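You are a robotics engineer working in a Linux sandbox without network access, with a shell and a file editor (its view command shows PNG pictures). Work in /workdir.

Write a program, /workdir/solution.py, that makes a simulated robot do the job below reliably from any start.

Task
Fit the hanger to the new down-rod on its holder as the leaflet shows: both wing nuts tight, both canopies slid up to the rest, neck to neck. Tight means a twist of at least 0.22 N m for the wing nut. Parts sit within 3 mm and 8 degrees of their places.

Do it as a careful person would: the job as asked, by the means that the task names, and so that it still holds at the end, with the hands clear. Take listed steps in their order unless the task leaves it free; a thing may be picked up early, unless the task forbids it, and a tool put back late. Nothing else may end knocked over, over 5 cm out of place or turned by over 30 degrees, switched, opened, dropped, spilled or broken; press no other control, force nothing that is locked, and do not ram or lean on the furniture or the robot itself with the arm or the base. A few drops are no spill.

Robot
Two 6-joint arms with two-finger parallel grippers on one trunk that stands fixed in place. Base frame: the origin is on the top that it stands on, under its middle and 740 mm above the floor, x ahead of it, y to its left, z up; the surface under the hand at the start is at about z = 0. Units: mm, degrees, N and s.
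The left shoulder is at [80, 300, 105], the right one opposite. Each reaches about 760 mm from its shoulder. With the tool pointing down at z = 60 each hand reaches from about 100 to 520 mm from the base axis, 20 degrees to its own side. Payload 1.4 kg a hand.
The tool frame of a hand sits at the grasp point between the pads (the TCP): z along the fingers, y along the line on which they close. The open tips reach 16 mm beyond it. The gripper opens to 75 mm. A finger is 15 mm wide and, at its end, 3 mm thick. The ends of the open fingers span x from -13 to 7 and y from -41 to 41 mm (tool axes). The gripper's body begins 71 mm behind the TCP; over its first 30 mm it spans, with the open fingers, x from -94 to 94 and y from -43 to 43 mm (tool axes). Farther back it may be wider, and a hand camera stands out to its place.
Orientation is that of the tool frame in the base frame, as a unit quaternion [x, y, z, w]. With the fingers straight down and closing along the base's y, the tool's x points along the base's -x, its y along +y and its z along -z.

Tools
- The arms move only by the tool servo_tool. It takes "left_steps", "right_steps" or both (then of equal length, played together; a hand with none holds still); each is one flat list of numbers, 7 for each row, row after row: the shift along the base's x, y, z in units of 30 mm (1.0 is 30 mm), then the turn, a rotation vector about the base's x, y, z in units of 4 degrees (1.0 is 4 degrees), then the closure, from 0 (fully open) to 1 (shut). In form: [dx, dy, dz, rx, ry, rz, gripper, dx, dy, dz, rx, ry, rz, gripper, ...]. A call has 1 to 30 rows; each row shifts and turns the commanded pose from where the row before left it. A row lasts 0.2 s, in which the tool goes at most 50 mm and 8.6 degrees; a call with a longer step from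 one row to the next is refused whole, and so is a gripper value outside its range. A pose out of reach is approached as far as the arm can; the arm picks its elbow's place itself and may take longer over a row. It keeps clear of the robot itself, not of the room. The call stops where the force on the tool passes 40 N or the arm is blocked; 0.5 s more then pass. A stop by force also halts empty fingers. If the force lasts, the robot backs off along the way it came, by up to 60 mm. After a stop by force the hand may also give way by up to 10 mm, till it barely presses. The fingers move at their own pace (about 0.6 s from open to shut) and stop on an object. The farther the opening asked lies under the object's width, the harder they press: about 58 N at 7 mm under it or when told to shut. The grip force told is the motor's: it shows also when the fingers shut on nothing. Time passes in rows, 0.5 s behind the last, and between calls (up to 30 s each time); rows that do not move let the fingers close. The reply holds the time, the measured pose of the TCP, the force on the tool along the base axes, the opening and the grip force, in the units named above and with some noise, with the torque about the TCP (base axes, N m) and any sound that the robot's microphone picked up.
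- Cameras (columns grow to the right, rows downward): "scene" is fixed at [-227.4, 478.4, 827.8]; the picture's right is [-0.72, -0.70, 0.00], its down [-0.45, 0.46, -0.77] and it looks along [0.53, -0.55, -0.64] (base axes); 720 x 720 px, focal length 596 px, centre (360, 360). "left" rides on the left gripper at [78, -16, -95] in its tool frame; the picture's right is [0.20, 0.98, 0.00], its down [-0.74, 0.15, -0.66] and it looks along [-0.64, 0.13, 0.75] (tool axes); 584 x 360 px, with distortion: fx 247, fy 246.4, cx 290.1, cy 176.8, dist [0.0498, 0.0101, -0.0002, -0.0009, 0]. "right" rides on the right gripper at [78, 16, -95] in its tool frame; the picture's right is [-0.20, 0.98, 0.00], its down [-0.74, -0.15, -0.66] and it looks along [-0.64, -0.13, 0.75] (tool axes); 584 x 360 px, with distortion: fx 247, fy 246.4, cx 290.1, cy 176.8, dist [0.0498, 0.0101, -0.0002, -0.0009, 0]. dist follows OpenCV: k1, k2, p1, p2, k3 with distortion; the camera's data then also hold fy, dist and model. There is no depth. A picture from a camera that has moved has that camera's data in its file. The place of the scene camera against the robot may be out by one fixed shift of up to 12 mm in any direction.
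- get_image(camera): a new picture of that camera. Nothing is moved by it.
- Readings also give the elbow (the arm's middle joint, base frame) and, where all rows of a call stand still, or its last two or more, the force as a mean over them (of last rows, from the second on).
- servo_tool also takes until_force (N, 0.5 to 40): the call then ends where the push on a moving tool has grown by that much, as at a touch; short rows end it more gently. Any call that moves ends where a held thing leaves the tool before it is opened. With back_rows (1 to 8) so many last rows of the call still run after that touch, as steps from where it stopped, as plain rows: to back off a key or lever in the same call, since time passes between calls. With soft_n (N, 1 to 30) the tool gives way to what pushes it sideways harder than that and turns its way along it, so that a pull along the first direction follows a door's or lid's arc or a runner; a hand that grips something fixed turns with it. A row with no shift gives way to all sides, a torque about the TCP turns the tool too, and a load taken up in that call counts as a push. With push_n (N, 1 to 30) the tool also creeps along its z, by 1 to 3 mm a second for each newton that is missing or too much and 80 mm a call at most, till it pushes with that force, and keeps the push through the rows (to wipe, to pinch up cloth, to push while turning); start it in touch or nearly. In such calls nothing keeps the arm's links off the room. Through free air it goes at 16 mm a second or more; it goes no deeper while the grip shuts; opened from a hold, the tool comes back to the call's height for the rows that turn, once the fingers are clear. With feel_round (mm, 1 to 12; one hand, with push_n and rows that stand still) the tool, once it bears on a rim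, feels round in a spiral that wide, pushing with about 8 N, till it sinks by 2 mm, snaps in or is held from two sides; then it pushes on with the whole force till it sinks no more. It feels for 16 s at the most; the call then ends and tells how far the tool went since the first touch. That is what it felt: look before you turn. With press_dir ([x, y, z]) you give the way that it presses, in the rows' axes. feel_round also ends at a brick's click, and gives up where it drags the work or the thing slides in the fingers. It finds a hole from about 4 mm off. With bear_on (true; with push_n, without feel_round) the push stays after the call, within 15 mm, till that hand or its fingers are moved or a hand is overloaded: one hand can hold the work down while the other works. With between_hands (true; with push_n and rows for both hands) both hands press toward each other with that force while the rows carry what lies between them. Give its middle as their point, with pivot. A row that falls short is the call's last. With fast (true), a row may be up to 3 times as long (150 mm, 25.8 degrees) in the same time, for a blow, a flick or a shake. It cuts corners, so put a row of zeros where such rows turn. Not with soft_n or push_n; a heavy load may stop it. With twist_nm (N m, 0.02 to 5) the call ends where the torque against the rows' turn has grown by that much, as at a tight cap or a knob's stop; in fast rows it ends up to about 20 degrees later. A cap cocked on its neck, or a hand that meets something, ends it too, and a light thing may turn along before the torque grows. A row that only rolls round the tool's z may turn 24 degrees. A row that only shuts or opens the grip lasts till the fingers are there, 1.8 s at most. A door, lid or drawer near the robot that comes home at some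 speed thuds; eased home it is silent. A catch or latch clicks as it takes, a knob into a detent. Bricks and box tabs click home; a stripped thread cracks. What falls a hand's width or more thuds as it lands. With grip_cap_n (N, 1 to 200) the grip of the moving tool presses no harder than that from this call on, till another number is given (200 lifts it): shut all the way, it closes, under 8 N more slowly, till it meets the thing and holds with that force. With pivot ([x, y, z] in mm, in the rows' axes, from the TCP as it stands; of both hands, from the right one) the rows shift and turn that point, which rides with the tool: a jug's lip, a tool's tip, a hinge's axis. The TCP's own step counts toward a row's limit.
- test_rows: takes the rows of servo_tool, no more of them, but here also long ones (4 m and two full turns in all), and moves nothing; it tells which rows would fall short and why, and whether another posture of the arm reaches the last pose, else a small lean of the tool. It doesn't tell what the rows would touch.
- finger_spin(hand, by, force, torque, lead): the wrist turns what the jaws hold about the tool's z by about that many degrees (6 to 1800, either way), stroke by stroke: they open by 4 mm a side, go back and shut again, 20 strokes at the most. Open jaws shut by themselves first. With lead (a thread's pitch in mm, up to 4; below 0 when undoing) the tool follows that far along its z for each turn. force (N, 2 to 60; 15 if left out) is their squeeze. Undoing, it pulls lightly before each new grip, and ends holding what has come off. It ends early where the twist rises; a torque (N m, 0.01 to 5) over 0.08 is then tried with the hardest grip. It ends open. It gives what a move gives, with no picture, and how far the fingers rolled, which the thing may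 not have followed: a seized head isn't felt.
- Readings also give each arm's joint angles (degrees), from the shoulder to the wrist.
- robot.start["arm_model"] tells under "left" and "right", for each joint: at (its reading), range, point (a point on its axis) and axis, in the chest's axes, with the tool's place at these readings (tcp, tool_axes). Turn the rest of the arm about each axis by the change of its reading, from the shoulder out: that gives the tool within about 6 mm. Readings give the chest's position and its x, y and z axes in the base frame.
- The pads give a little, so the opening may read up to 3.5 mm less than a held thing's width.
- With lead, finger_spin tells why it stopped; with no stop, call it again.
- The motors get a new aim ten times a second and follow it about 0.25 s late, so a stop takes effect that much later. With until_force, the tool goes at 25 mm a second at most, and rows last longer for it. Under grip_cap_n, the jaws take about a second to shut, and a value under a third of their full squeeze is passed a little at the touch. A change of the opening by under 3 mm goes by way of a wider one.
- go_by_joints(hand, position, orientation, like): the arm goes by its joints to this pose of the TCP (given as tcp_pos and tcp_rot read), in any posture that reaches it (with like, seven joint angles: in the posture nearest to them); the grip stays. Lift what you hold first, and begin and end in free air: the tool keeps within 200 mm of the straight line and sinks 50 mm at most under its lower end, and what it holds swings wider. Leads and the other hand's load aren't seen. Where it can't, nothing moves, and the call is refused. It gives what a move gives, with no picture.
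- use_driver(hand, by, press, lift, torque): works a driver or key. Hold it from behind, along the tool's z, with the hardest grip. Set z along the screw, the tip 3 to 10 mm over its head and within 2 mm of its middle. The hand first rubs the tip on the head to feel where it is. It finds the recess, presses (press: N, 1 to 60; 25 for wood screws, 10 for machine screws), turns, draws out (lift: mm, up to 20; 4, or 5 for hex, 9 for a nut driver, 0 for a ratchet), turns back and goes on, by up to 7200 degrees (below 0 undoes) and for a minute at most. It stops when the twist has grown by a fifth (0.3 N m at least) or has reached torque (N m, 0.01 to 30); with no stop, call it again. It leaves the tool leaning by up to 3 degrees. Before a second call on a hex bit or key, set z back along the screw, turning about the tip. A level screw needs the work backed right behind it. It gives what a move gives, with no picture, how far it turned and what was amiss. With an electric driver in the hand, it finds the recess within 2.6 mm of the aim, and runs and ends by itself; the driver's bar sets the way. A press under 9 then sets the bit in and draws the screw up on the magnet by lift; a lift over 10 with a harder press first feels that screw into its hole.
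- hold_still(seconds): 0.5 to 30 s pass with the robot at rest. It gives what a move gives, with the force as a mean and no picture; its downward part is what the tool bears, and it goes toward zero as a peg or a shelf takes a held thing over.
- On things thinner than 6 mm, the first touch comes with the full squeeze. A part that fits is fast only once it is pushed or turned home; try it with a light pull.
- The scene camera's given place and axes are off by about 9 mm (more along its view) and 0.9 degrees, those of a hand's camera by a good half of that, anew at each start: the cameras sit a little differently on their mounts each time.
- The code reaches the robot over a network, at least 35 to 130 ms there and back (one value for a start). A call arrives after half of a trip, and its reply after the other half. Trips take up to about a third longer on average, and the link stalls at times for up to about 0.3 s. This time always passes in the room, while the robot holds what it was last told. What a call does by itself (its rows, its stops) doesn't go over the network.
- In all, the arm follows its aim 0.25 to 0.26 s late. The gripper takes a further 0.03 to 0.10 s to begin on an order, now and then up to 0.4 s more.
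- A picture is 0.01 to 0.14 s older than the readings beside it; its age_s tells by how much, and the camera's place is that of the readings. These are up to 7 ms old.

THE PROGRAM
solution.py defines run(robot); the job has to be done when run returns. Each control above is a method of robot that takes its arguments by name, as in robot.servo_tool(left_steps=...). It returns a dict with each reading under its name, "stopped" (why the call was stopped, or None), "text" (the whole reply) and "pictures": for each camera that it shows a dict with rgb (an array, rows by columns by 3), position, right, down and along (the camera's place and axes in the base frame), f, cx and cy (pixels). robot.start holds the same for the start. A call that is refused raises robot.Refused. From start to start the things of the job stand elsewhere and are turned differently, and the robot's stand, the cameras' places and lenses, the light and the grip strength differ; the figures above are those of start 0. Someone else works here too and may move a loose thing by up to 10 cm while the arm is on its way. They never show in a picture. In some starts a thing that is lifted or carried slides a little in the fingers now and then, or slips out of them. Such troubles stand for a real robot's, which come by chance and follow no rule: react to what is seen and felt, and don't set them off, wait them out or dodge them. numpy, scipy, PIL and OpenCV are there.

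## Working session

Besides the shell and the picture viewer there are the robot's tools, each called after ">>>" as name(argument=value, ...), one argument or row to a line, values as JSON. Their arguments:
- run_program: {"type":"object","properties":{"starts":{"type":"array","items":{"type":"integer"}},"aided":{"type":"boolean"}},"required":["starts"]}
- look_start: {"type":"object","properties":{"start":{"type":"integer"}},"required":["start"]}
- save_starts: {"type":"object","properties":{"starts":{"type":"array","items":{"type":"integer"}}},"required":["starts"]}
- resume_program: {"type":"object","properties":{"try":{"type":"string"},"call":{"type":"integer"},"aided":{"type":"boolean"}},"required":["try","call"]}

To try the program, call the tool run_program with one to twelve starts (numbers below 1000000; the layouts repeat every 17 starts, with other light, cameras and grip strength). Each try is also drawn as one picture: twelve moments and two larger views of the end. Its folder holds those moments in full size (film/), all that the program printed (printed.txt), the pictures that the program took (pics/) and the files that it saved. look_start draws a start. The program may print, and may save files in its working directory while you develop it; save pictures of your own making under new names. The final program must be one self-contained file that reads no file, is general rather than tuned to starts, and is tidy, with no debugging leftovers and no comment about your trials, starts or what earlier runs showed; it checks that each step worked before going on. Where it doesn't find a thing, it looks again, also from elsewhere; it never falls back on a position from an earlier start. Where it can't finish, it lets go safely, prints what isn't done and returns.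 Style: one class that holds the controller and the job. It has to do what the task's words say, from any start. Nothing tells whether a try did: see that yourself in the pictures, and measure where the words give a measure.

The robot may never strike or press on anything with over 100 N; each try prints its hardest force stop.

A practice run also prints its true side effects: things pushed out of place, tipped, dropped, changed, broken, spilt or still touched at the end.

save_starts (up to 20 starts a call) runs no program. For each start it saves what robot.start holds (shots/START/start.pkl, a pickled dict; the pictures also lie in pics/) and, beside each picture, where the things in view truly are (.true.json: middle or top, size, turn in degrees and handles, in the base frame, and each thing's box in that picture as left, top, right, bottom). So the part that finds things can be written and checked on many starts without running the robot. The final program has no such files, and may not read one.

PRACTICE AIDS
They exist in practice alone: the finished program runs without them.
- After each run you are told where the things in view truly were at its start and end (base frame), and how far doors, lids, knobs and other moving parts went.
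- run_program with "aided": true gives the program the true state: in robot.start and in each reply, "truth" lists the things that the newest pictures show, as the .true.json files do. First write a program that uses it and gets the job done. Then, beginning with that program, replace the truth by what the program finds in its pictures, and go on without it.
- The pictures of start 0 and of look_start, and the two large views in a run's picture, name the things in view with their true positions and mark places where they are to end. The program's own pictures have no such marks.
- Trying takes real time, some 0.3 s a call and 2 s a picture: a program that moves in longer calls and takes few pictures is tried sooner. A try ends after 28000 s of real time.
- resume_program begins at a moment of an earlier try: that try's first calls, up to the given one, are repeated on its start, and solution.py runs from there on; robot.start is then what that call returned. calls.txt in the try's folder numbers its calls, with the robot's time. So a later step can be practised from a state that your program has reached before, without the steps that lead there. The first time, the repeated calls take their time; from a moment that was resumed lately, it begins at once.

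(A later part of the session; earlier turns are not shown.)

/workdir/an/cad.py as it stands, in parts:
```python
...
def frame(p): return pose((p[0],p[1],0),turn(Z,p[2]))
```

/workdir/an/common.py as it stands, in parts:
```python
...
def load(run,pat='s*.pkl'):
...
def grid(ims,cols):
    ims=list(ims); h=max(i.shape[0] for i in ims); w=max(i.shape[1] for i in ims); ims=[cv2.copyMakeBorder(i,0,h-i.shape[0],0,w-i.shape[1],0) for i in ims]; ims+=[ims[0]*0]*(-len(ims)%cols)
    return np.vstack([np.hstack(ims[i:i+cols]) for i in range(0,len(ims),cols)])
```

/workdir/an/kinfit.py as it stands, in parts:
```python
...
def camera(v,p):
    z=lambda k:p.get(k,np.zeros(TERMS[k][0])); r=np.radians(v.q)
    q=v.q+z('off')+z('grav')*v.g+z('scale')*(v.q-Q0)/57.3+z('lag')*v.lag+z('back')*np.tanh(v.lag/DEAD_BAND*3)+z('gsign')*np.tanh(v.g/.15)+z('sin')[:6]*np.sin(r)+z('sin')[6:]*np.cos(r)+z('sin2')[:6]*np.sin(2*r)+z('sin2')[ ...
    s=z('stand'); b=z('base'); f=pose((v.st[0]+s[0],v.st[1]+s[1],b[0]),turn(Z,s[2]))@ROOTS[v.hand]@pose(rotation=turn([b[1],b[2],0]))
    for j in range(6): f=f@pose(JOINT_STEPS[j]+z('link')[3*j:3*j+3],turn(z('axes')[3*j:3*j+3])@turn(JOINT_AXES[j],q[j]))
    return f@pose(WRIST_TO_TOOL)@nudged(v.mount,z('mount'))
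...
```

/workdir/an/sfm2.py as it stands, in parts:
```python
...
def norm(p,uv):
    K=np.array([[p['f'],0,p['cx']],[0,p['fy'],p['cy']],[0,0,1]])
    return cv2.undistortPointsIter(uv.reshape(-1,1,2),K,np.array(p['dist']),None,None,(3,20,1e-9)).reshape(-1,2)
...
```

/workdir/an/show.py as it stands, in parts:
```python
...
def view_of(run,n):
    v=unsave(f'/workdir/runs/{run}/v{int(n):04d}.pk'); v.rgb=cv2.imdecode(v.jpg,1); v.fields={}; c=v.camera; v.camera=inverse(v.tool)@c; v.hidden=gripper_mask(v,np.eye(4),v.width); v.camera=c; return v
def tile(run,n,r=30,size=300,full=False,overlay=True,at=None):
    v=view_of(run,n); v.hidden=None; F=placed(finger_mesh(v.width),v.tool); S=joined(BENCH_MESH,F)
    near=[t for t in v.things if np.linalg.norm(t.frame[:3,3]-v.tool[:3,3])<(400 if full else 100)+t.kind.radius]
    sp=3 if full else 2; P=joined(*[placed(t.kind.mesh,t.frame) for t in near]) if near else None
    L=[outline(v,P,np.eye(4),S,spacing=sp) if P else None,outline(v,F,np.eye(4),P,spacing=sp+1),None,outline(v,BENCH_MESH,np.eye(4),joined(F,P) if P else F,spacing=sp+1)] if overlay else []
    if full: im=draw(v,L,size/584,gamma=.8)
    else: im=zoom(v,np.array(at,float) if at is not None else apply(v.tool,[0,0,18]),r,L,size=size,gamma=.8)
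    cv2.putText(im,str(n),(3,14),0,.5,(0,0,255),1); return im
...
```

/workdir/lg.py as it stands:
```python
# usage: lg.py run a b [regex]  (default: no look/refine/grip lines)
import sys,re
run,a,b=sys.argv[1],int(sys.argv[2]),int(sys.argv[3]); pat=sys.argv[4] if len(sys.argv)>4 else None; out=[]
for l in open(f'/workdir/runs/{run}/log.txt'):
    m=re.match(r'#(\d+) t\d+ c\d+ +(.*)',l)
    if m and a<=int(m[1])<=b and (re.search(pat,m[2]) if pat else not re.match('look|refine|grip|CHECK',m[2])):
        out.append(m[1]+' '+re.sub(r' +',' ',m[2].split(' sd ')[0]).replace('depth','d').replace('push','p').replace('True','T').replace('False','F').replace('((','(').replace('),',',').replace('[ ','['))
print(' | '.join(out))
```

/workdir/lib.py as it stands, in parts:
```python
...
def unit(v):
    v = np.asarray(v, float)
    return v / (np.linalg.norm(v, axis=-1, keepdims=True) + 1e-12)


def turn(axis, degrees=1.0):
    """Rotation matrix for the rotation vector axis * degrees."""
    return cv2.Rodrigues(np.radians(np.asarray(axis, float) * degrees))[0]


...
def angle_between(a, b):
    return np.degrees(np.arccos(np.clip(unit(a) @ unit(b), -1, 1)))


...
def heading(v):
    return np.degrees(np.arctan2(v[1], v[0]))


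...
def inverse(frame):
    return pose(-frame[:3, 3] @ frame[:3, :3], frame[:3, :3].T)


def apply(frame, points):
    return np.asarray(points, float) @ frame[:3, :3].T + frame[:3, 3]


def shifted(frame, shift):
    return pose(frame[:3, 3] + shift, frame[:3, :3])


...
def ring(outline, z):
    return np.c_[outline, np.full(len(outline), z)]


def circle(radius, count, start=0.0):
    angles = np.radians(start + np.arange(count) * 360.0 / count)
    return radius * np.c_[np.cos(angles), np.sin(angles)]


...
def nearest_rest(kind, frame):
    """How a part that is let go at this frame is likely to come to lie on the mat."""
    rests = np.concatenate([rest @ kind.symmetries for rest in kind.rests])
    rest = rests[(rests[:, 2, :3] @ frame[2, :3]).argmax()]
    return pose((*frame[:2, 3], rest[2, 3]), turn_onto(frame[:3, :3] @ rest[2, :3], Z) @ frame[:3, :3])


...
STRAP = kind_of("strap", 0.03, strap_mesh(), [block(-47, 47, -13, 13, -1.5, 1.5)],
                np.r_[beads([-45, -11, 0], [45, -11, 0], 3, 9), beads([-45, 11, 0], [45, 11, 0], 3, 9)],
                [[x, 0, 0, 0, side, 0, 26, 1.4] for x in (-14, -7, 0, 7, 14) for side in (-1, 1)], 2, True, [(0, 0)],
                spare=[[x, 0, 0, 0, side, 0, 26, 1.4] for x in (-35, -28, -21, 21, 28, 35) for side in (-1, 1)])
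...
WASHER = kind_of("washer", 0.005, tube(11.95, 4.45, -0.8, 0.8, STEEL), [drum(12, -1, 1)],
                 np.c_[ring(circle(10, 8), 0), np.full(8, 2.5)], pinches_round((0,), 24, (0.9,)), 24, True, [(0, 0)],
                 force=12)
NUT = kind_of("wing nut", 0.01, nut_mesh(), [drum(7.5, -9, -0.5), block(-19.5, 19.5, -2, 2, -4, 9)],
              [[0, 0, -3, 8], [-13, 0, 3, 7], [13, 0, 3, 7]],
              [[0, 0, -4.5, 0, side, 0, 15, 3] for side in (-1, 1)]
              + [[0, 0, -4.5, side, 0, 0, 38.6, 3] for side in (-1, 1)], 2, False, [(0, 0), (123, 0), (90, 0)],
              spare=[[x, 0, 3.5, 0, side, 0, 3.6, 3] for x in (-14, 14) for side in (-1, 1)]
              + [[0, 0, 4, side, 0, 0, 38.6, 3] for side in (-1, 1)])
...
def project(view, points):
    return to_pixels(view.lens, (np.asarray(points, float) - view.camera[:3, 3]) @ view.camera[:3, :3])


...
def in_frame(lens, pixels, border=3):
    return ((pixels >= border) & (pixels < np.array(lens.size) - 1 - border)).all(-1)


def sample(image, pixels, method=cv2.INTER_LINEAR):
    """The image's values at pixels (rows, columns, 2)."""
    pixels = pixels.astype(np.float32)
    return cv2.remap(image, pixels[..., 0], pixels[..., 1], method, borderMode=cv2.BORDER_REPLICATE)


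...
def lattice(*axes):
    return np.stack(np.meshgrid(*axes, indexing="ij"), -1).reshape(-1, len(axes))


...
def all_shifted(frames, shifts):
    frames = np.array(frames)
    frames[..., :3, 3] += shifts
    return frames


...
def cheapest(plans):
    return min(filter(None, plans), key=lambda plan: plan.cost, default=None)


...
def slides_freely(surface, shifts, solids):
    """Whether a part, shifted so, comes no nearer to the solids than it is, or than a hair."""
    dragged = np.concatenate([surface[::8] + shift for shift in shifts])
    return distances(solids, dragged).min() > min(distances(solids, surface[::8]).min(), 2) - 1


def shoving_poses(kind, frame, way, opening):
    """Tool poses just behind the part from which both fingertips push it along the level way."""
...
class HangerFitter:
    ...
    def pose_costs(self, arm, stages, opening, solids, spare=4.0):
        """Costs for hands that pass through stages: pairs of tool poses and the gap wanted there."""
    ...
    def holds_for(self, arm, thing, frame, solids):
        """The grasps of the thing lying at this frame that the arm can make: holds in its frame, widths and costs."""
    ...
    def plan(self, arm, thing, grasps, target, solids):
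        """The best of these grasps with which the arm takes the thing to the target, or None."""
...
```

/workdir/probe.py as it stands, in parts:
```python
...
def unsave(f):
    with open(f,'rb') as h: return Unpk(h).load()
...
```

```bash
cd /workdir; python setm.py <<'E'
    def shove_plan(self, thing, solids):
        """A plan to push the thing a short way over the mat, to where it lies flat and can be grasped."""
        kind, plans, downhill = thing.kind, [], thing.frame[:3, 2] * thing.frame[2, 2]
        for way in ring(circle(1, 12), 0) @ turn(Z, heading(thing.frame[:3, 0])).T:
            if not slides_freely(apply(thing.frame, kind.surface), np.linspace(0, SHOVE + 5, 6)[:, None] * way, solids["left"]):
                continue
            goal = nearest_rest(kind, shifted(thing.frame, SHOVE * way))
            cost = min(np.min(self.holds_for(arm, thing, goal, solids[hand]).costs, initial=np.inf)
                       for hand, arm in self.arms.items()) - 4 * way @ downhill
            for opening in np.array([0.7, 0.4, 0.2]) * min(kind.radius, 46) if np.isfinite(cost) else ():
                tools = shoving_poses(kind, thing.frame, way, opening)
                stages = [(all_shifted(tools, along * way + up * Z), gap)
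                          for along, up, gap in ((0, 0, 4), (SHOVE / 2, 0, 4), (SHOVE, 0, 4), (0, 35, 15), (SHOVE, 35, 15))]
                for hand, arm in self.arms.items() if len(tools) else ():
                    costs = self.pose_costs(arm, stages, opening, solids[hand]) + 6 * (1 + tools[:, 2, 2]) - opening / 30
                    plans.append(Record(arm=arm, thing=thing, target=None, cost=cost + costs.min(), opening=opening,
                                        way=way, hold=inverse(thing.frame) @ tools[costs.argmin()]))
        return cheapest(plan for plan in plans if np.isfinite(plan.cost))
E
cd an; (python plantest.py 2 0 1 3 4 7 8 > /workdir/tmp/p1.txt 2>&1 &  python plantest.py 15 10 11 12 13 14 16 > /workdir/tmp/p2.txt 2>&1; wait); cat /workdir/tmp/p1.txt /workdir/tmp/p2.txt
```

```text
2 bolt r5.3|WAY nopy r0.4>|SHOVE r-2.4 way[-1. -0.  0.] z[ 0. -0. -1.] at[-135.6 -153.5   22. ]| nut r17.1>(51s)[AWK w38.6/47.6 tilt5 lean-1 lead0.3 left80]| nut l4.0>(57s)[AWK w38.6/47.6 tilt36 lean0 lead0.0 left20]|nopy r1.3>|nopy r5.3 131.1
0 bolt l5.7|WAY nopy r0.5>|nopy r1.4> 17.0
1  nut l5.3>|nopy r2.6> 22.9
3  nut l0.7>[AWK w3.6/12.6 tilt30 lean-9 lead0.0 left0]|nopy r2.5>|nopy r2.2>[AWK w3.0/15.0 tilt37 lean36 lead0.0 left58] 18.5
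4 bolt l4.2|trap l4.9|nopy r2.5> 17.5
7 bolt r4.2|WAY nopy r2.1>|reel r4.1|nopy r1.9>|nopy r6.9>|nopy r6.1* 21.5
8 WAY nopy r1.9>| nut l4.6 19.0
15 bolt l5.4|WAY nopy r0.4>|reel l1.0>[AWK w40.0/49.0 tilt44 lean-2 lead0.3 left0]|SHOVE r-2.1 way[ 0.93 -0.36  0.  ] z[-0.  0. -1.] at[-150.79  -27.44   22.  ]| nut l4.5>| nut l3.6>(9s)|nopy r1.4> 45.6
10 WAY nopy r1.4>| nut r0.2>[AWK w3.6/12.6 tilt39 lean-2 lead0.0 left0]|nopy l1.4>|nopy r7.2>|nopy r6.8* 23.5
11 bolt l4.2|WAY nopy r0.4>| nut l6.2>(12s) 25.8
12 reel l1.1>[AWK w40.0/49.0 tilt45 lean-8 lead0.3 left0]| nut l5.0*|nopy r1.5> 15.4
13 WAY nopy r2.2>|nopy r3.3>|nopy l2.1> 26.7
14 bolt l4.3|nopy r3.2> 14.0
16 rod r4.2|nopy r3.1> 15.1
```

```bash
cd /workdir; cat src/c_vision.py
```

```text
# --------------------------------------------------------------------------
# Pictures and the edges of meshes in them
# --------------------------------------------------------------------------


def lens_of(picture):
    return Record(focal=np.array([picture["f"], picture.get("fy", picture["f"])], float),
                  centre=np.array([picture["cx"], picture["cy"]], float),
                  warp=np.array(picture.get("dist", np.zeros(5)), float), size=picture["rgb"].shape[1::-1])


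def camera_of(picture):
    axes = np.array([picture["right"], picture["down"], picture["along"]], float).T
    return pose(picture["position"], Rotation.from_matrix(axes).as_matrix())


def sharpened(rgb, blur):
    """The picture of a camera that blurs by so many pixels, made about as crisp as a good one's."""
    gain = float(np.clip(3.5 * (blur - 0.45), 0, 2))
    return cv2.addWeighted(rgb, 1 + gain, cv2.GaussianBlur(rgb, (0, 0), 1.2), -gain, 0)


def to_pixels(lens, local):
    """Pixels of points given in the camera's frame."""
    flat = local[..., :2] / np.maximum(local[..., 2:], 1.0)
    k1, k2, p1, p2, k3 = lens.warp
    x, y = flat[..., 0], flat[..., 1]
    square = np.minimum(x * x + y * y, 4.0)
    scale = 1 + square * (k1 + square * (k2 + square * k3))
    warped = np.stack([x * scale + 2 * p1 * x * y + p2 * (square + 2 * x * x),
                       y * scale + 2 * p2 * x * y + p1 * (square + 2 * y * y)], -1)
    return warped * lens.focal + lens.centre - 0.5


def project(view, points):
    return to_pixels(view.lens, (np.asarray(points, float) - view.camera[:3, 3]) @ view.camera[:3, :3])


def rays_of(lens, pixels):
    """Directions (x, y, 1) in the camera's frame."""
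    matrix = np.array([[lens.focal[0], 0, lens.centre[0] - 0.5], [0, lens.focal[1], lens.centre[1] - 0.5], Z])
    pixels = np.asarray(pixels, float)
    flat = cv2.undistortPointsIter(pixels.reshape(-1, 1, 2), matrix, lens.warp, None, None, (1, 12, 0))
    return np.c_[flat.reshape(-1, 2), np.ones(len(flat))].reshape(pixels.shape[:-1] + (3,))


def in_frame(lens, pixels, border=3):
    return ((pixels >= border) & (pixels < np.array(lens.size) - 1 - border)).all(-1)


def sample(image, pixels, method=cv2.INTER_LINEAR):
    """The image's values at pixels (rows, columns, 2)."""
    pixels = pixels.astype(np.float32)
    return cv2.remap(image, pixels[..., 0], pixels[..., 1], method, borderMode=cv2.BORDER_REPLICATE)


def cast(scene, rays):
    """For rays (x, y, 1) from the origin of the scene's frame: the depth of the first face and its index."""
    facing = np.einsum("ij,ij->i", scene.normals, scene.quads[:, 0])
    flat = scene.quads[..., :2] / np.maximum(scene.quads[..., 2:], 1e-3)
    low, high = rays[:, :2].min(0), rays[:, :2].max(0)
    faces = np.flatnonzero((facing < 0) & (scene.quads[..., 2].max(1) > 0)
                           & (flat.max(1) >= low).all(1) & (flat.min(1) <= high).all(1))
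    depth, first = np.full(len(rays), np.inf), np.full(len(rays), -1)
    if len(faces):
        quads, directions = scene.quads[faces], rays.astype(np.float32)
        walls = unit(np.cross(np.roll(quads, -1, 1), quads)).astype(np.float32)
        inside = directions @ walls[:, 0].T >= -1e-6
        for corner in range(1, 4):
            inside &= directions @ walls[:, corner].T >= -1e-6
        ray, face = np.nonzero(inside)
        face = faces[face]
        along = facing[face] / np.minimum(np.einsum("ij,ij->i", scene.normals[face], rays[ray]), -1e-9)
        order = np.argsort(-along)
        depth[ray[order]], first[ray[order]] = along[order], face[order]
    return depth, first


def outline(view, mesh, frame, around=None, spacing=3.0, border=3):
    """Visible points on the mesh's edges, each with its normal in the picture and what lies on either side."""
    to_camera = inverse(view.camera)
    body = placed(mesh, to_camera @ frame)
    front = np.einsum("ijk,ik->ij", body.sides, body.edges[:, 0]) < 0
    crease = np.einsum("ij,ij->i", body.sides[:, 0], body.sides[:, 1]) < 0.82
    edges = np.flatnonzero(((front[:, 0] != front[:, 1]) | (crease & front.all(1)))
                           & (body.edges[..., 2].min(1) > 15))
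    ends = to_pixels(view.lens, body.edges[edges])
    counts = np.minimum(np.linalg.norm(ends[:, 1] - ends[:, 0], axis=1), 600) / spacing
    counts = np.diff(np.floor(np.r_[0, np.cumsum(counts)] + 0.5)).astype(int)
    edge = np.repeat(edges, counts)
    share = (np.arange(len(edge)) - np.repeat(np.cumsum(counts) - counts, counts) + 0.5) / np.repeat(counts, counts)
    step = body.edges[edge, 1] - body.edges[edge, 0]
    local = body.edges[edge, 0] + share[:, None] * step
    pixels = to_pixels(view.lens, local)
    keep = np.flatnonzero(in_frame(view.lens, pixels, border))
    if view.hidden is not None and len(keep) and border > 0:
        keep = keep[sample(view.hidden, pixels[None, keep], cv2.INTER_NEAREST)[0] == 0]
    if not len(keep):
        return None
    edge, share, step, local, pixels = edge[keep], share[keep], step[keep], local[keep], pixels[keep]
    tangent = unit(to_pixels(view.lens, local + 0.05 * unit(step)) - pixels)
    normals = np.c_[tangent[:, 1], -tangent[:, 0]]
    scene = body if around is None else joined(body, placed(around, to_camera))
    rays = local / local[:, 2:]
    aside = np.c_[normals / view.lens.focal, np.zeros(len(rays))]
    depth, face = (a.reshape(3, -1) for a in cast(scene, np.concatenate([rays, rays - aside, rays + aside])))
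    materials = np.r_[scene.materials, MAT][face[1:]]
    facing = np.r_[scene.normals, [to_camera[:3, 2]]][face[1:]]
    with np.errstate(invalid="ignore"):
        jump = ~(np.abs(depth[1] - depth[2]) < 5)
    folded = (facing[0] * facing[1]).sum(1) < 0.85
    seen = (depth[0] > local[:, 2] - 0.6) & (face[1:].max(0) >= 0) & ((materials[0] != materials[1]) | folded | jump)
    if not seen.any():
        return None
    points = mesh.edges[edge, 0] + share[:, None] * (mesh.edges[edge, 1] - mesh.edges[edge, 0])
    return Record(points=points[seen], pixels=pixels[seen], normals=normals[seen], materials=materials.T[seen],
                  edge=edge[seen], share=share[seen], weight=elbow_room(pixels[seen], normals[seen], spacing))


def elbow_room(pixels, normals, spacing):
    """A weight for each point of an outline: low where another edge runs too close beside it to be told apart."""
    a, b = cKDTree(pixels).query_pairs(2.5 + spacing / 2, output_type="ndarray").T
    apart = np.abs(((pixels[a] - pixels[b]) * normals[a]).sum(1))
    crowded = (np.abs((normals[a] * normals[b]).sum(1)) > 0.97) & (apart > 0.6) & (apart < 2.8)
    weight = np.ones(len(pixels))
    weight[np.r_[a[crowded], b[crowded]]] = 0.15
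    return weight


def profiles(view, line, reach):
    """The colours across the outline in steps of half a pixel, and those steps."""
    steps = np.arange(-2 * reach - 4, 2 * reach + 4.5) / 2
    across = line.pixels[:, None] + steps[:, None] * line.normals[:, None]
    along = (line.normals @ [[0, 1], [-1, 0]])[:, None]
    colours = sum(sample(view.rgb, across + k * along, cv2.INTER_CUBIC).astype(np.float32) for k in (-0.8, 0, 0.8))
    return cv2.GaussianBlur(colours / 3, (5, 1), 1.0), steps


REDNESS = np.array([0, 1, 0, 1, 0, 1, 0, 0])


def find_edges(view, line, reach):
    """For each point of the outline: how far along its normal the picture's edge lies, and how clear it is."""
    colours, steps = profiles(view, line, reach)
    slope = colours[:, 2:] - colours[:, :-2]
    red, green, blue = slope.transpose(2, 0, 1)
    strength = np.sqrt((red + green + blue) ** 2 / 9 + 2 * (red - green) ** 2 + (green - blue) ** 2)
    expected = REDNESS[line.materials[:, 1]] - REDNESS[line.materials[:, 0]]
    expected = expected * (line.materials.min(1) == MAT)
    warmth = (colours[..., 0] - colours[..., 1]) / (colours.mean(2) + 20)
    change = expected[:, None] * (warmth[:, 8:] - warmth[:, :-8])
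    likely = np.where(expected[:, None] != 0, np.clip(change / 0.12, 0.02, 1), 1.0)
    before, middle, after = strength[:, 2:-4], strength[:, 3:-3], strength[:, 4:-2]
    clarity = middle / (colours.mean(2)[:, 4:-4] * 0.04 + 3)
    score = np.where((middle >= before) & (middle > after), clarity / (1 + clarity / 4), 0) * likely
    best = (score * np.exp(-0.5 * (steps[4:-4] / (0.7 * reach)) ** 2)).argmax(1)
    rows = np.arange(len(best))
    a, b, c = before[rows, best], middle[rows, best], after[rows, best]
    offsets = steps[4:-4][best] + 0.25 * np.clip((c - a) / np.maximum(2 * b - a - c, 1e-6), -1, 1)
    return offsets, np.clip((score[rows, best] - 0.5) / 1.5, 0, 1)


def blurs_along(view, line):
    """How many pixels wide the clear edges under the outline are smeared."""
    steps = np.arange(-6, 6.1, 0.5)
    shades = sample(view.rgb, line.pixels[:, None] + steps[:, None] * line.normals[:, None], cv2.INTER_CUBIC).mean(2)
    rises = np.abs(shades[:, -3:].mean(1) - shades[:, :3].mean(1))
    slopes = np.abs(shades[:, 8:-6] - shades[:, 6:-8]).max(1)
    return (rises / np.maximum(slopes, 1) / 2.5)[rises > 25]


def edge_jacobian(view, line, points, pivot):
    """How the outline moves along its normals as its points shift (mm) and turn (degrees) about the pivot."""
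    pixels = project(view, points)
    slope = np.stack([((project(view, points + 0.1 * axis) - pixels) * line.normals).sum(1) / 0.1
                      for axis in np.eye(3)], 1)
    return np.c_[slope, np.radians(np.cross(points - pivot, slope))]


def edge_field(view, blur):
    """The direction of the picture's edges as a doubled angle, of length 1 on a clear edge, spread by blur pixels."""
    if blur not in view.fields:
        if 0 not in view.fields:
            colours = cv2.GaussianBlur(view.rgb.astype(np.float32), (0, 0), 0.8)
            floor = (colours.mean(2) * 0.025 + 1.5) ** 2
            mixed = cv2.transform(colours, np.array([[1 / 3, 1 / 3, 1 / 3], [1.4, -1.4, 0], [0, 1, -1]]))
            dx, dy = (cv2.Sobel(mixed, -1, k, 1 - k, scale=1 / 8) for k in (1, 0))
            xx, xy, yy = (dx * dx).sum(2), (dx * dy).sum(2), (dy * dy).sum(2)
            peak = cv2.dilate(xx + yy, np.ones((3, 3)))
            view.fields[0] = np.dstack([xx - yy, 2 * xy]) / (peak + floor)[..., None]
            if view.hidden is not None:
                view.fields[0][view.hidden > 0] = 0
        if blur:
            view.fields[blur] = cv2.GaussianBlur(view.fields[0], (0, 0), blur) * np.hypot(1, blur)
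    return view.fields[blur]


def edge_scores(view, points, normals, blur):
    """How well edges run through the points (trials, count, 3) across these normals, for each point."""
    pixels = project(view, points)
    field = sample(edge_field(view, blur), pixels)
    doubled = np.stack([normals[..., 0] ** 2 - normals[..., 1] ** 2, 2 * normals[..., 0] * normals[..., 1]], -1)
    return np.minimum((field * doubled).sum(-1), 1) * in_frame(view.lens, pixels, 1)


def lattice(*axes):
    return np.stack(np.meshgrid(*axes, indexing="ij"), -1).reshape(-1, len(axes))


def subset(line, keep):
    return Record(**{name: values[keep] for name, values in vars(line).items()})


# --------------------------------------------------------------------------
# Fitting poses. A spread is a matrix (6, n) that takes n unit errors to a step of the pose.
# --------------------------------------------------------------------------


def spread_of(*sizes):
    return np.diag(np.array(sizes, float))


def trial_scores(views, lines, frame, steps, blur):
    """The number of outline points that lie on edges, for each step away from the frame."""
    rotations = Rotation.from_rotvec(np.radians(steps[:, 3:])).as_matrix() @ frame[:3, :3]
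    scores = np.zeros(len(steps))
    for view, line in zip(views, lines):
        if line is not None:
            points = line.points.astype(np.float32) @ rotations.transpose(0, 2, 1).astype(np.float32)
            scores += edge_scores(view, points + (frame[:3, 3] + steps[:, :3])[:, None], line.normals, blur).sum(1)
    return scores


def search(views, lines, frame, spread, blurs, count=1500, seed=0):
    """The errors within the spread with which the outlines match the edges best, by narrowing random trials."""
    chance = np.random.default_rng(seed)
    basis = np.linalg.svd(spread, full_matrices=False)[2]
    trials = chance.normal(0, 1.2, (2 * count, len(basis)))
    for stage, blur in enumerate(blurs):
        scores = trial_scores(views, lines, frame, trials @ basis @ spread.T, blur)
        scores *= 1 - 0.004 * (trials ** 2).sum(1)
        best = trials[np.argsort(-scores)[:count // (25 * (stage + 1))]]
        pairs = best[chance.integers(len(best), size=(3, count))]
        trials = np.r_[best, pairs[0] + 0.25 * (pairs[1] - pairs[2])
                       + chance.normal(0, 0.12 / (stage + 1), pairs[0].shape)]
    return best[0] @ basis


def fit(views, mesh, frame, spread, reaches=(4, 2, 2), around=None, errors=None, spacing=3.0, keep=None, drift=0.0):
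    """Bring the mesh's outline onto the edges in the views, near the frame within the spread.

    Each view's camera may stand off its given place by about drift.
    """
    own = spread.shape[1]
    errors = np.r_[np.zeros(own) if errors is None else errors, np.zeros(3 * len(views))]
    firmness, support, total = np.eye(len(errors)), 0.0, 0
    for reach in reaches:
        current, found = nudged(frame, spread @ errors[:own]), []
        for k, view in enumerate(views):
            drifts = drift * np.eye(3, len(errors), own + 3 * k)
            view = Record(**{**vars(view), "camera": shifted(view.camera, -drifts @ errors)})
            line = outline(view, mesh[k] if isinstance(mesh, list) else mesh, current, around, spacing)
            if line is not None and keep is not None:
                line = subset(line, keep(line)) if keep(line).any() else None
            if line is not None:
                slopes = edge_jacobian(view, line, apply(current, line.points), current[:3, 3])
                slopes = slopes @ spread @ np.eye(own, len(errors)) + slopes[:, :3] @ drifts
                found.append((slopes, *find_edges(view, line, reach), line.weight))
        if not found:
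            break
        slopes, offsets, clarity, room = (np.concatenate(column) for column in zip(*found))
        step = np.zeros(len(errors))
        for tolerance in np.maximum(reach * np.array([0.7, 0.5, 0.35, 0.25, 0.25]), 0.7):
            weights = room * clarity / (1 + ((offsets - slopes @ step) / tolerance) ** 2) ** 2 * spacing / 3
            firmness = np.eye(len(errors)) + (slopes.T * weights) @ slopes
            step = np.linalg.solve(firmness, slopes.T @ (weights * offsets) - errors)
        errors = errors + step
        support, total = (room * clarity * (np.abs(offsets - slopes @ step) < 0.9)).sum(), room.sum()
    errors, doubt = errors[:own], np.linalg.inv(firmness)[:own, :own]
    return Record(frame=nudged(frame, spread @ errors), errors=errors, doubt=doubt, support=support, total=total,
                  share=support / max(total, 1), spread=spread @ np.linalg.cholesky(doubt))


def widened(spread, *more):
    """The spread of the sum of independent errors, with six columns at most."""
    axes, sizes, _ = np.linalg.svd(np.hstack([spread, *more]), full_matrices=False)
    return (axes * sizes)[:, sizes > 1e-3]


def root_of(doubt):
    """The spread that has this covariance."""
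    return np.linalg.cholesky(doubt + 1e-6 * np.eye(6))


def seen_from(frame, spread):
    """A spread given in the frame's axes, in the outer axes."""
    return np.r_[frame[:3, :3] @ spread[:3], frame[:3, :3] @ spread[3:]]


def about_pinch(grip, spread):
    """A spread of shifts and of turns about the fingertips, for a part at this pose in the tool's frame."""
    return np.r_[spread[:3] + np.cross(np.radians(spread[3:].T), grip[:3, 3] - 11 * Z).T, spread[3:]]


def locate(views, kind, frame, spread, around, drift=0.0):
    """Fit a part in the views; where its pose is too loosely known for that, search first."""
    loose = np.linalg.norm(spread[:3], 2) + np.radians(np.linalg.norm(spread[3:], 2)) * min(kind.radius, 50) / 2
    loose *= views[0].lens.focal[0] / np.linalg.norm(frame[:3, 3] - views[0].camera[:3, 3])
    errors = None
    if loose > 2.5:
        lines = [outline(view, kind.mesh, frame, around, spacing=2 + kind.radius / 20) for view in views]
        blurs = (4, 2, 1, 1) if loose > 12 else (2, 1, 1)
        errors = search(views, lines, frame, spread, blurs, int(np.clip(60 * loose, 300, 1200)))
    return fit(views, kind.mesh, frame, spread, (3, 2, 2), around, errors, 2 + kind.radius / 60, drift=drift)


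def fit_bench(view, mesh, frame, spread, around):
    """Fit the bench in a hand's view; the more loosely its pose is known, the wider the search that goes before."""
    line, fits = outline(view, mesh, frame, spacing=8, border=-30), []
    loose = 0 if line is None else np.median(np.linalg.norm(
        edge_jacobian(view, line, apply(frame, line.points), frame[:3, 3]) @ spread, axis=1))
    for seed in range(4 if loose > 5 else 1):
        blurs, reaches = ((8, 6, 4, 3, 2), (8, 6, 4, 3, 2, 2)) if loose > 5 else ((3, 2, 1), (4, 2))
        errors = search([view], [line], frame, spread, blurs, int(min(250 * loose, 1500)), seed) if loose > 1.2 else None
        fits.append(fit([view], mesh, frame, spread, reaches, around, errors, spacing=4))
        fits[-1].loose = loose
        if fits[-1].share > 0.72:
            break
    return max(fits, key=lambda found: found.support * found.share)


def find_bench(view):
    """Where the bench stands in the frame of this distant view's camera pose."""
    best = (-np.inf, None)
    for y in np.arange(-500, 501, 125):
        for yaw in (-8, -4, 0, 4, 8):
            frame = pose((450, y, 0), turn(Z, yaw))
            line = outline(view, BENCH_MESH, frame, spacing=6, border=-100)
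            if line is not None:
                steps = lattice(np.arange(-100, 101, 6), np.arange(-63, 64, 6), *[[0]] * 4)
                scores = trial_scores([view], [line], frame, steps, 2)
                best = max(best, (scores.max(), shifted(frame, steps[scores.argmax(), :3])), key=lambda pair: pair[0])
    spread = spread_of(6, 6, 8, 0.6, 0.6, 1.2)
    errors = search([view], [outline(view, BENCH_MESH, best[1], spacing=5)], best[1], spread, (2, 1, 1), 600)
    return fit([view], BENCH_MESH, best[1], spread, (3, 2, 2), errors=errors)
```

```bash
cd /workdir; grep -n "CHECKPOINT\|TROUBLE" runs/021_start340/log.txt | head -40; for r in 340 341 344 348 351 353; do echo $r; grep -A3 " home " runs/021_start$r/log.txt | grep "refine washer"; done; cat an/show.py
```

```text
88:#175 t482 c172 CHECKPOINT the outer bolt
112:#198 t537 c177 CHECKPOINT the inner bolt
116:#200 t542 c182 CHECKPOINT the inner bolt
142:#221 t576 c186 CHECKPOINT the lower strap
228:#289 t686 c208 CHECKPOINT the bush
260:#317 t738 c212 CHECKPOINT the rod
272:#334 t777 c220 CHECKPOINT the rod
329:#381 t848 c226 CHECKPOINT the reel
365:#413 t899 c230 CHECKPOINT the upper strap
393:#437 t944 c237 CHECKPOINT the outer washer
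399:#446 t966 c240 TROUBLE Missing washer
400:#446 t966 c240 CHECKPOINT the outer washer
433:#480 t1027 c250 CHECKPOINT the inner washer
571:#574 t1190 c295 CHECKPOINT the inner wing nut
828:#904 t1843 c433 CHECKPOINT the outer wing nut
954:#1088 t2225 c468 CHECKPOINT the first canopy
995:#1126 t2288 c475 CHECKPOINT the first canopy
996:#1126 t2288 c475 CHECKPOINT the second canopy
1108:#1223 t2431 c493 TROUBLE Trouble the canopy does not go onto its place
1109:#1223 t2431 c493 CHECKPOINT the second canopy
1155:#1268 t2500 c501 CHECKPOINT the second canopy
340
#480 t1027 c250   refine washer True 0.87 19 [ 0.34  0.71  0.02 -0.01 -0.02  0.  ] [ 0.59  0.42 66.33]
#574 t1190 c294   refine washer True 0.4 50 [ 0.33  0.53 -0.24 -0.46  1.06 -0.05] [  0.3  -63.78  66.27]
341
#490 t880 c192   refine washer True 0.48 13 [ 1.79  0.07  0.03 -0.   -0.    0.14] [ 0.01 -0.08 66.31]
#555 t984 c213   refine washer True 0.43 21 [-0.38  0.42 -0.   -0.04  0.   -0.08] [ -0.06 -64.3   66.31]
344
#467 t880 c195   refine washer True 0.8 21 [-0.06 -0.53  0.   -0.01  0.03 -0.11] [-0.1  -0.67 66.3 ]
#501 t934 c201   refine washer True 0.59 18 [ 0.05 -0.57  0.02  0.02  0.12 -0.01] [  0.08 -64.84  66.3 ]
348
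#718 t1212 c216   refine washer True 0.8 16 [ 0.46  0.32 -0.02 -0.03  0.01 -0.  ] [ 0.69  0.16 66.3 ]
#742 t1255 c220   refine washer True 0.81 12 [ 1.18 -0.53  0.02 -0.   -0.   -0.23] [  1.45 -64.53  66.32]
351
#500 t884 c174   refine washer True 0.78 18 [-0.66  0.    0.    0.   -0.02 -0.  ] [-0.18 -0.49 66.3 ]
#524 t927 c178   refine washer True 0.62 19 [-0.12  0.22 -0.01  0.01 -0.01  0.  ] [ -0.17 -63.97  66.29]
353
# usage: show.py run n1 n2 ... [r=half size mm] [full]   (overlay of load / nearest thing)
from common import *
from probe import unsave,origin
def view_of(run,n):
    v=unsave(f'/workdir/runs/{run}/v{int(n):04d}.pk'); v.rgb=cv2.imdecode(v.jpg,1); v.fields={}; c=v.camera; v.camera=inverse(v.tool)@c; v.hidden=gripper_mask(v,np.eye(4),v.width); v.camera=c; return v
def tile(run,n,r=30,size=300,full=False,overlay=True,at=None):
    v=view_of(run,n); v.hidden=None; F=placed(finger_mesh(v.width),v.tool); S=joined(BENCH_MESH,F)
    near=[t for t in v.things if np.linalg.norm(t.frame[:3,3]-v.tool[:3,3])<(400 if full else 100)+t.kind.radius]
    sp=3 if full else 2; P=joined(*[placed(t.kind.mesh,t.frame) for t in near]) if near else None
    L=[outline(v,P,np.eye(4),S,spacing=sp) if P else None,outline(v,F,np.eye(4),P,spacing=sp+1),None,outline(v,BENCH_MESH,np.eye(4),joined(F,P) if P else F,spacing=sp+1)] if overlay else []
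    if full: im=draw(v,L,size/584,gamma=.8)
    else: im=zoom(v,np.array(at,float) if at is not None else apply(v.tool,[0,0,18]),r,L,size=size,gamma=.8)
    cv2.putText(im,str(n),(3,14),0,.5,(0,0,255),1); return im
if __name__=='__main__':
    o=dict(a.split('=') for a in sys.argv[1:] if '=' in a); ims=[]; full='full' in sys.argv
    for a in sys.argv[1:]:
        if 'start' in a: run=a
        elif a.isdigit():
            for ov in ((0,1) if 'both' in sys.argv else (not 'plain' in sys.argv,)): ims.append(tile(run,a,float(o.get('r',30)),int(o.get('s',700 if full else 340)),full,ov,eval(o.get('at','None'))))
    cv2.imwrite('/workdir/tmp/a.png',grid(ims,int(o.get('c',2 if full else 4))))
```

```bash
cd /workdir/an; python show.py 021_start340 480 574 021_start341 490 555 021_start344 467 501 021_start348 718 742 021_start351 500 524 both r=30 s=260 c=4 "at=(0,-32,66)" >/dev/null; cat > t44.py <<'E'
from show import *
ims=[]
for run,ns in (('340',(480,574)),('341',(490,555)),('344',(467,501)),('348',(718,742)),('351',(500,524))):
    for k,n in enumerate(ns):
        for ov in (0,1): ims.append(tile('021_start'+run,n,26,250,False,ov,(0,-64*k,66)))
cv2.imwrite('/workdir/tmp/a.png',grid(ims,4))
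E
python t44.py; cd ..; python lg.py 021_start340 480 580 | cut -c1-170 | head -150
```

```text
480 PLAN washer right 3.09 11.2 F 24.0 [0. 0. 1.] [0. -64. 66.3] 0 | 496 p 2.5 d 2.67 off 0.33 | 497 p 5.5 d 6.27 off 0.52 | 498 try 0 d 11.58 off 8.04 | 503 p 2.5 d 2.79
```

View /workdir/tmp/a.png

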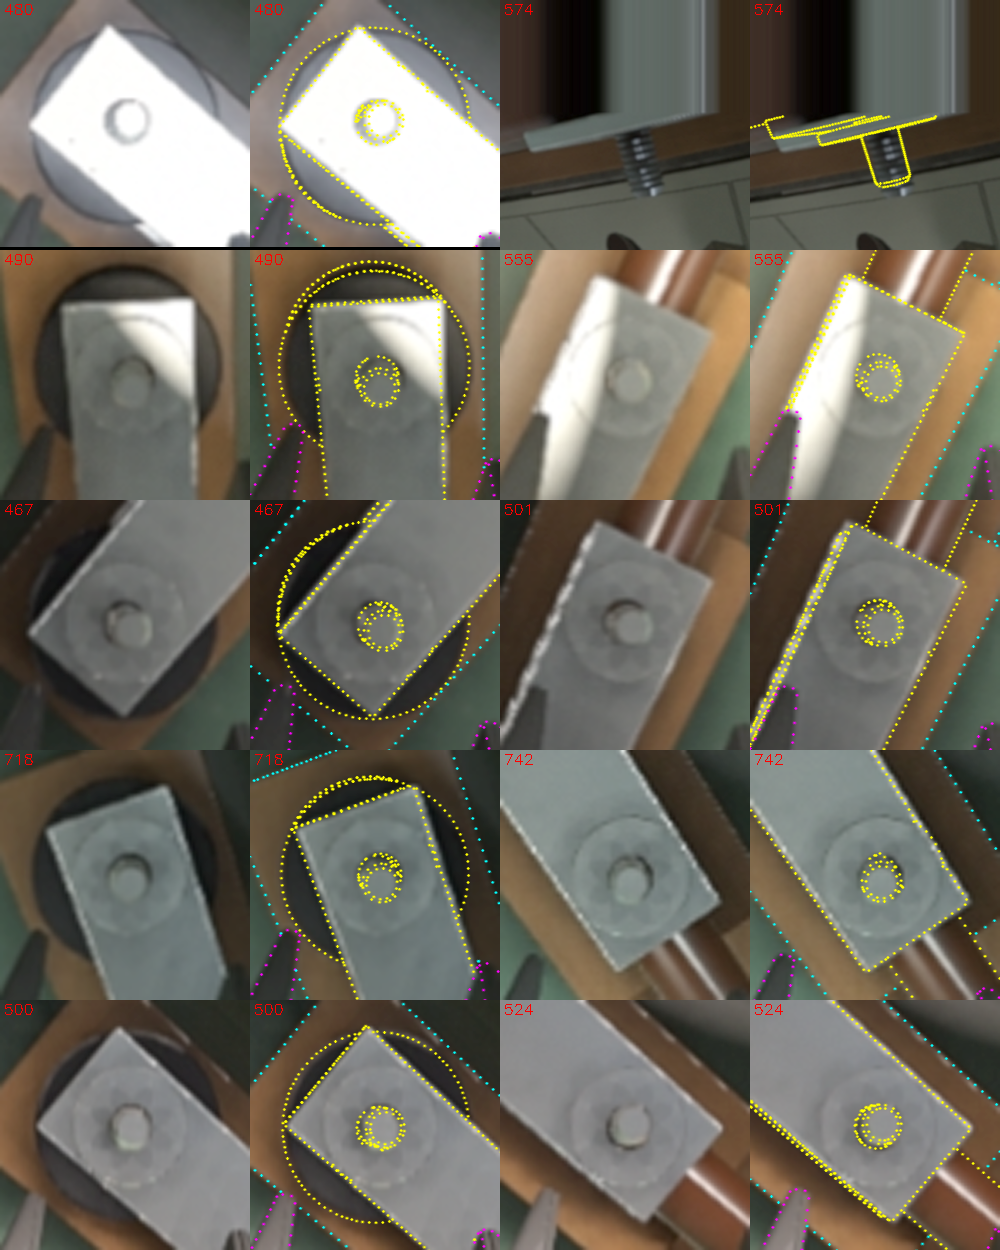

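```bash
cd /workdir/an; cat > t45.py <<'E'
from show import *
from probe import *
S=[]
for d in sorted(glob.glob('/workdir/runs/0[12][901]_*')):
    run=d.split('/')[-1]
    if not os.path.exists(d+'/log.txt') or 'washer' not in open(d+'/log.txt').read(): continue
    for f in sorted(glob.glob(d+'/v*.pk')):
        try: v=unsave(f)
        except Exception as e: break
        up=[t for t in v.things if t.kind is STRAP and abs(t.frame[2,3]-63.5)<1.5 and not (v.load and v.load.thing is t)]
        if not up: continue
        for k in (0,1):
            p=np.array([0,-64*k,66.])
            if (p-v.camera[:3,3])@v.camera[:3,2]<30 or not in_frame(v.lens,project(v,p),35): continue
            if any(t.kind is NUT and np.linalg.norm(t.frame[:3,3]-p)<45 for t in v.things): continue
            if v.load and np.linalg.norm(v.load.thing.frame[:3,3]-p)<45: continue
            on=any(t.kind is WASHER and np.linalg.norm(t.frame[:3,3]-p)<3 for t in v.things)
            w=view_of(run,v.n); px=project(w,p).astype(int)
            if w.hidden[px[1]-12:px[1]+12,px[0]-12:px[0]+12].any(): continue
            s=p-v.camera[:3,3]; S.append((run,v.n,k,on,round(angle_between(s,-Z)),round(np.linalg.norm(s))))
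pickle.dump(S,open('/workdir/tmp/wash.pk','wb'))
print(len(S),sum(s[3] for s in S)); 
ims=[]
for on in (True,False):
    L=sorted([s for s in S if s[3]==on and s[5]<260],key=lambda s:-s[4]); seen=set(); n=0
    for s in L:
        key=(s[0],s[2],s[4]//4)
        if key in seen: continue
        seen.add(key); im=tile(s[0],s[1],24,200,False,False,(0,-64*s[2],66)); cv2.putText(im,f'{s[0][-3:]} {int(on)} {s[4]}d {s[5]}',(3,195),0,.45,(0,255,255),1); ims.append(im); n+=1
        if n==(18 if on else 6): break
cv2.imwrite('/workdir/tmp/a.png',grid(ims,6))
E
python t45.py
```

```text
226 195
```

View /workdir/tmp/a.png

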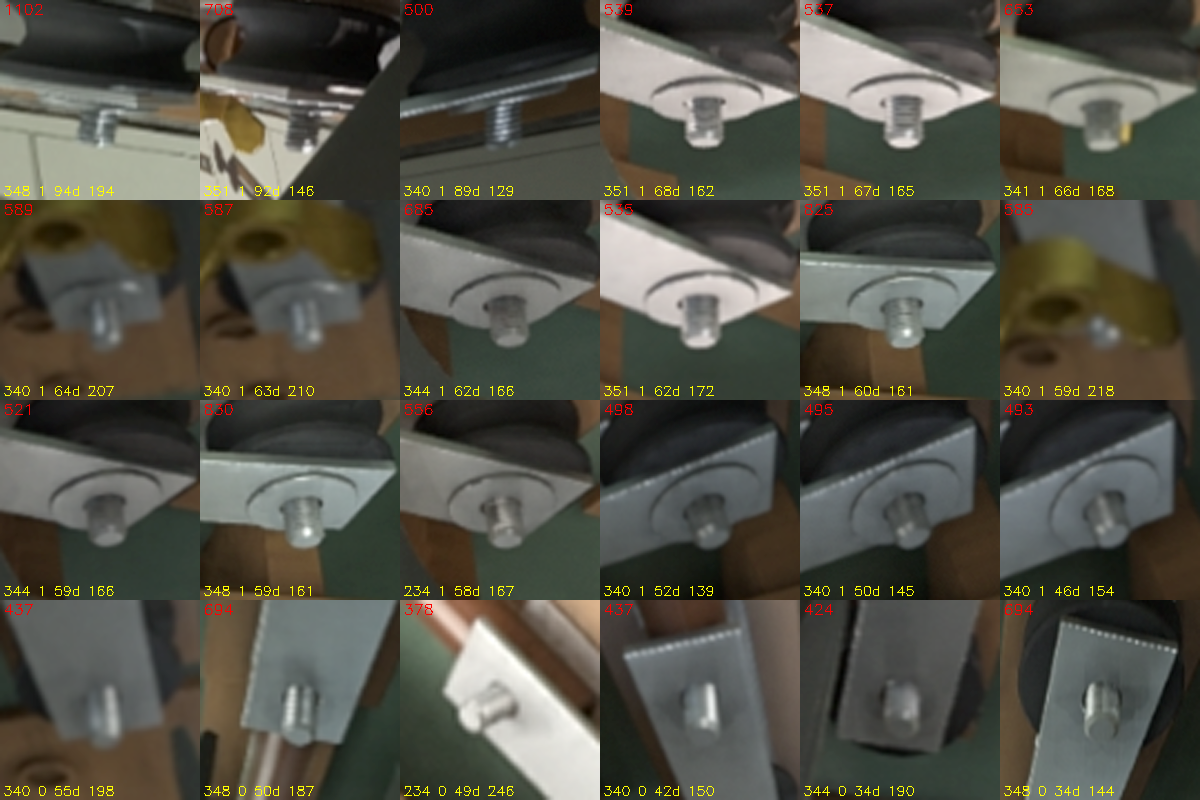

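```bash
cd /workdir; python setm.py <<'E'
#after blurs_along
def rim_contrast(view, centre, radius):
    """How clearly the near side of a thin disc, seen aslant, shows as a dark or bright arc."""
    towards = heading(view.camera[:3, 3] - centre) + np.arange(-65, 66, 5)
    out = np.c_[np.cos(np.radians(towards)), np.sin(np.radians(towards)), 0 * towards]
    pixels = project(view, centre + lattice(*[np.arange(-1.5, 1.6, 0.5)] * 2, [0])[:, None] + radius * out)
    across = unit(np.gradient(pixels, axis=1) @ [[0, 1], [-1, 0]])
    shades = view.rgb.mean(2, dtype=np.float32)
    before, on, after = (sample(shades, pixels + side * across) for side in (-3, 0, 3))
    standing_out = np.array([np.minimum(before, after) - on, on - np.maximum(before, after)])
    return np.percentile(standing_out / (np.median(on) + 30), 35, axis=2).max()
E
cd an; cat > t46.py <<'E'
from show import *
S=pickle.load(open('/workdir/tmp/wash.pk','rb')); seen=set(); R=[]
for s in S:
    key=(s[0],s[2],s[3],s[4]//3)
    if key in seen or s[5]>260 or not 25<s[4]<72: continue
    seen.add(key); v=view_of(s[0],s[1]); R.append((s[3],s[4],s[5],s[0][-3:],s[1],s[2],round(float(rim_contrast(v,np.array([0,-64*s[2],66.2]),11.95)),3)))
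for r in sorted(R): print(*r,end=' | ')
E
python t46.py
```

```text
new rim_contrast
False 27 180 341 467 0 -0.032 | False 28 170 222 319 0 -0.032 | False 32 200 341 490 1 -0.004 | False 34 144 348 694 0 -0.019 | False 34 190 344 424 0 -0.008 | False 42 150 340 437 1 -0.041 | False 49 246 234 378 1 -0.007 | False 50 187 348 694 1 -0.023 | False 55 198 340 437 0 -0.018 | True 26 254 348 1094 0 0.25 | True 27 224 348 1074 0 0.07 | True 29 110 234 493 0 0.328 | True 30 182 348 1070 0 0.193 | True 35 228 348 1096 0 0.194 | True 36 105 348 780 0 0.166 | True 41 95 341 572 0 -0.004 | True 41 149 348 1062 0 0.385 | True 46 154 340 493 0 0.275 | True 50 145 340 495 0 0.3 | True 52 139 340 498 0 0.272 | True 56 170 234 496 0 0.29 | True 57 162 348 783 0 0.39 | True 57 169 234 501 0 0.295 | True 59 166 344 521 0 0.395 | True 59 218 340 585 0 -0.11 | True 60 161 348 825 0 0.349 | True 60 166 344 552 0 0.372 | True 62 172 351 535 0 0.438 | True 63 210 340 587 0 0.038 | True 64 169 341 575 0 0.443 | True 65 141 351 544 0 0.738 | True 66 168 341 653 0 0.365 | True 67 165 351 537 0 0.409 | 
```

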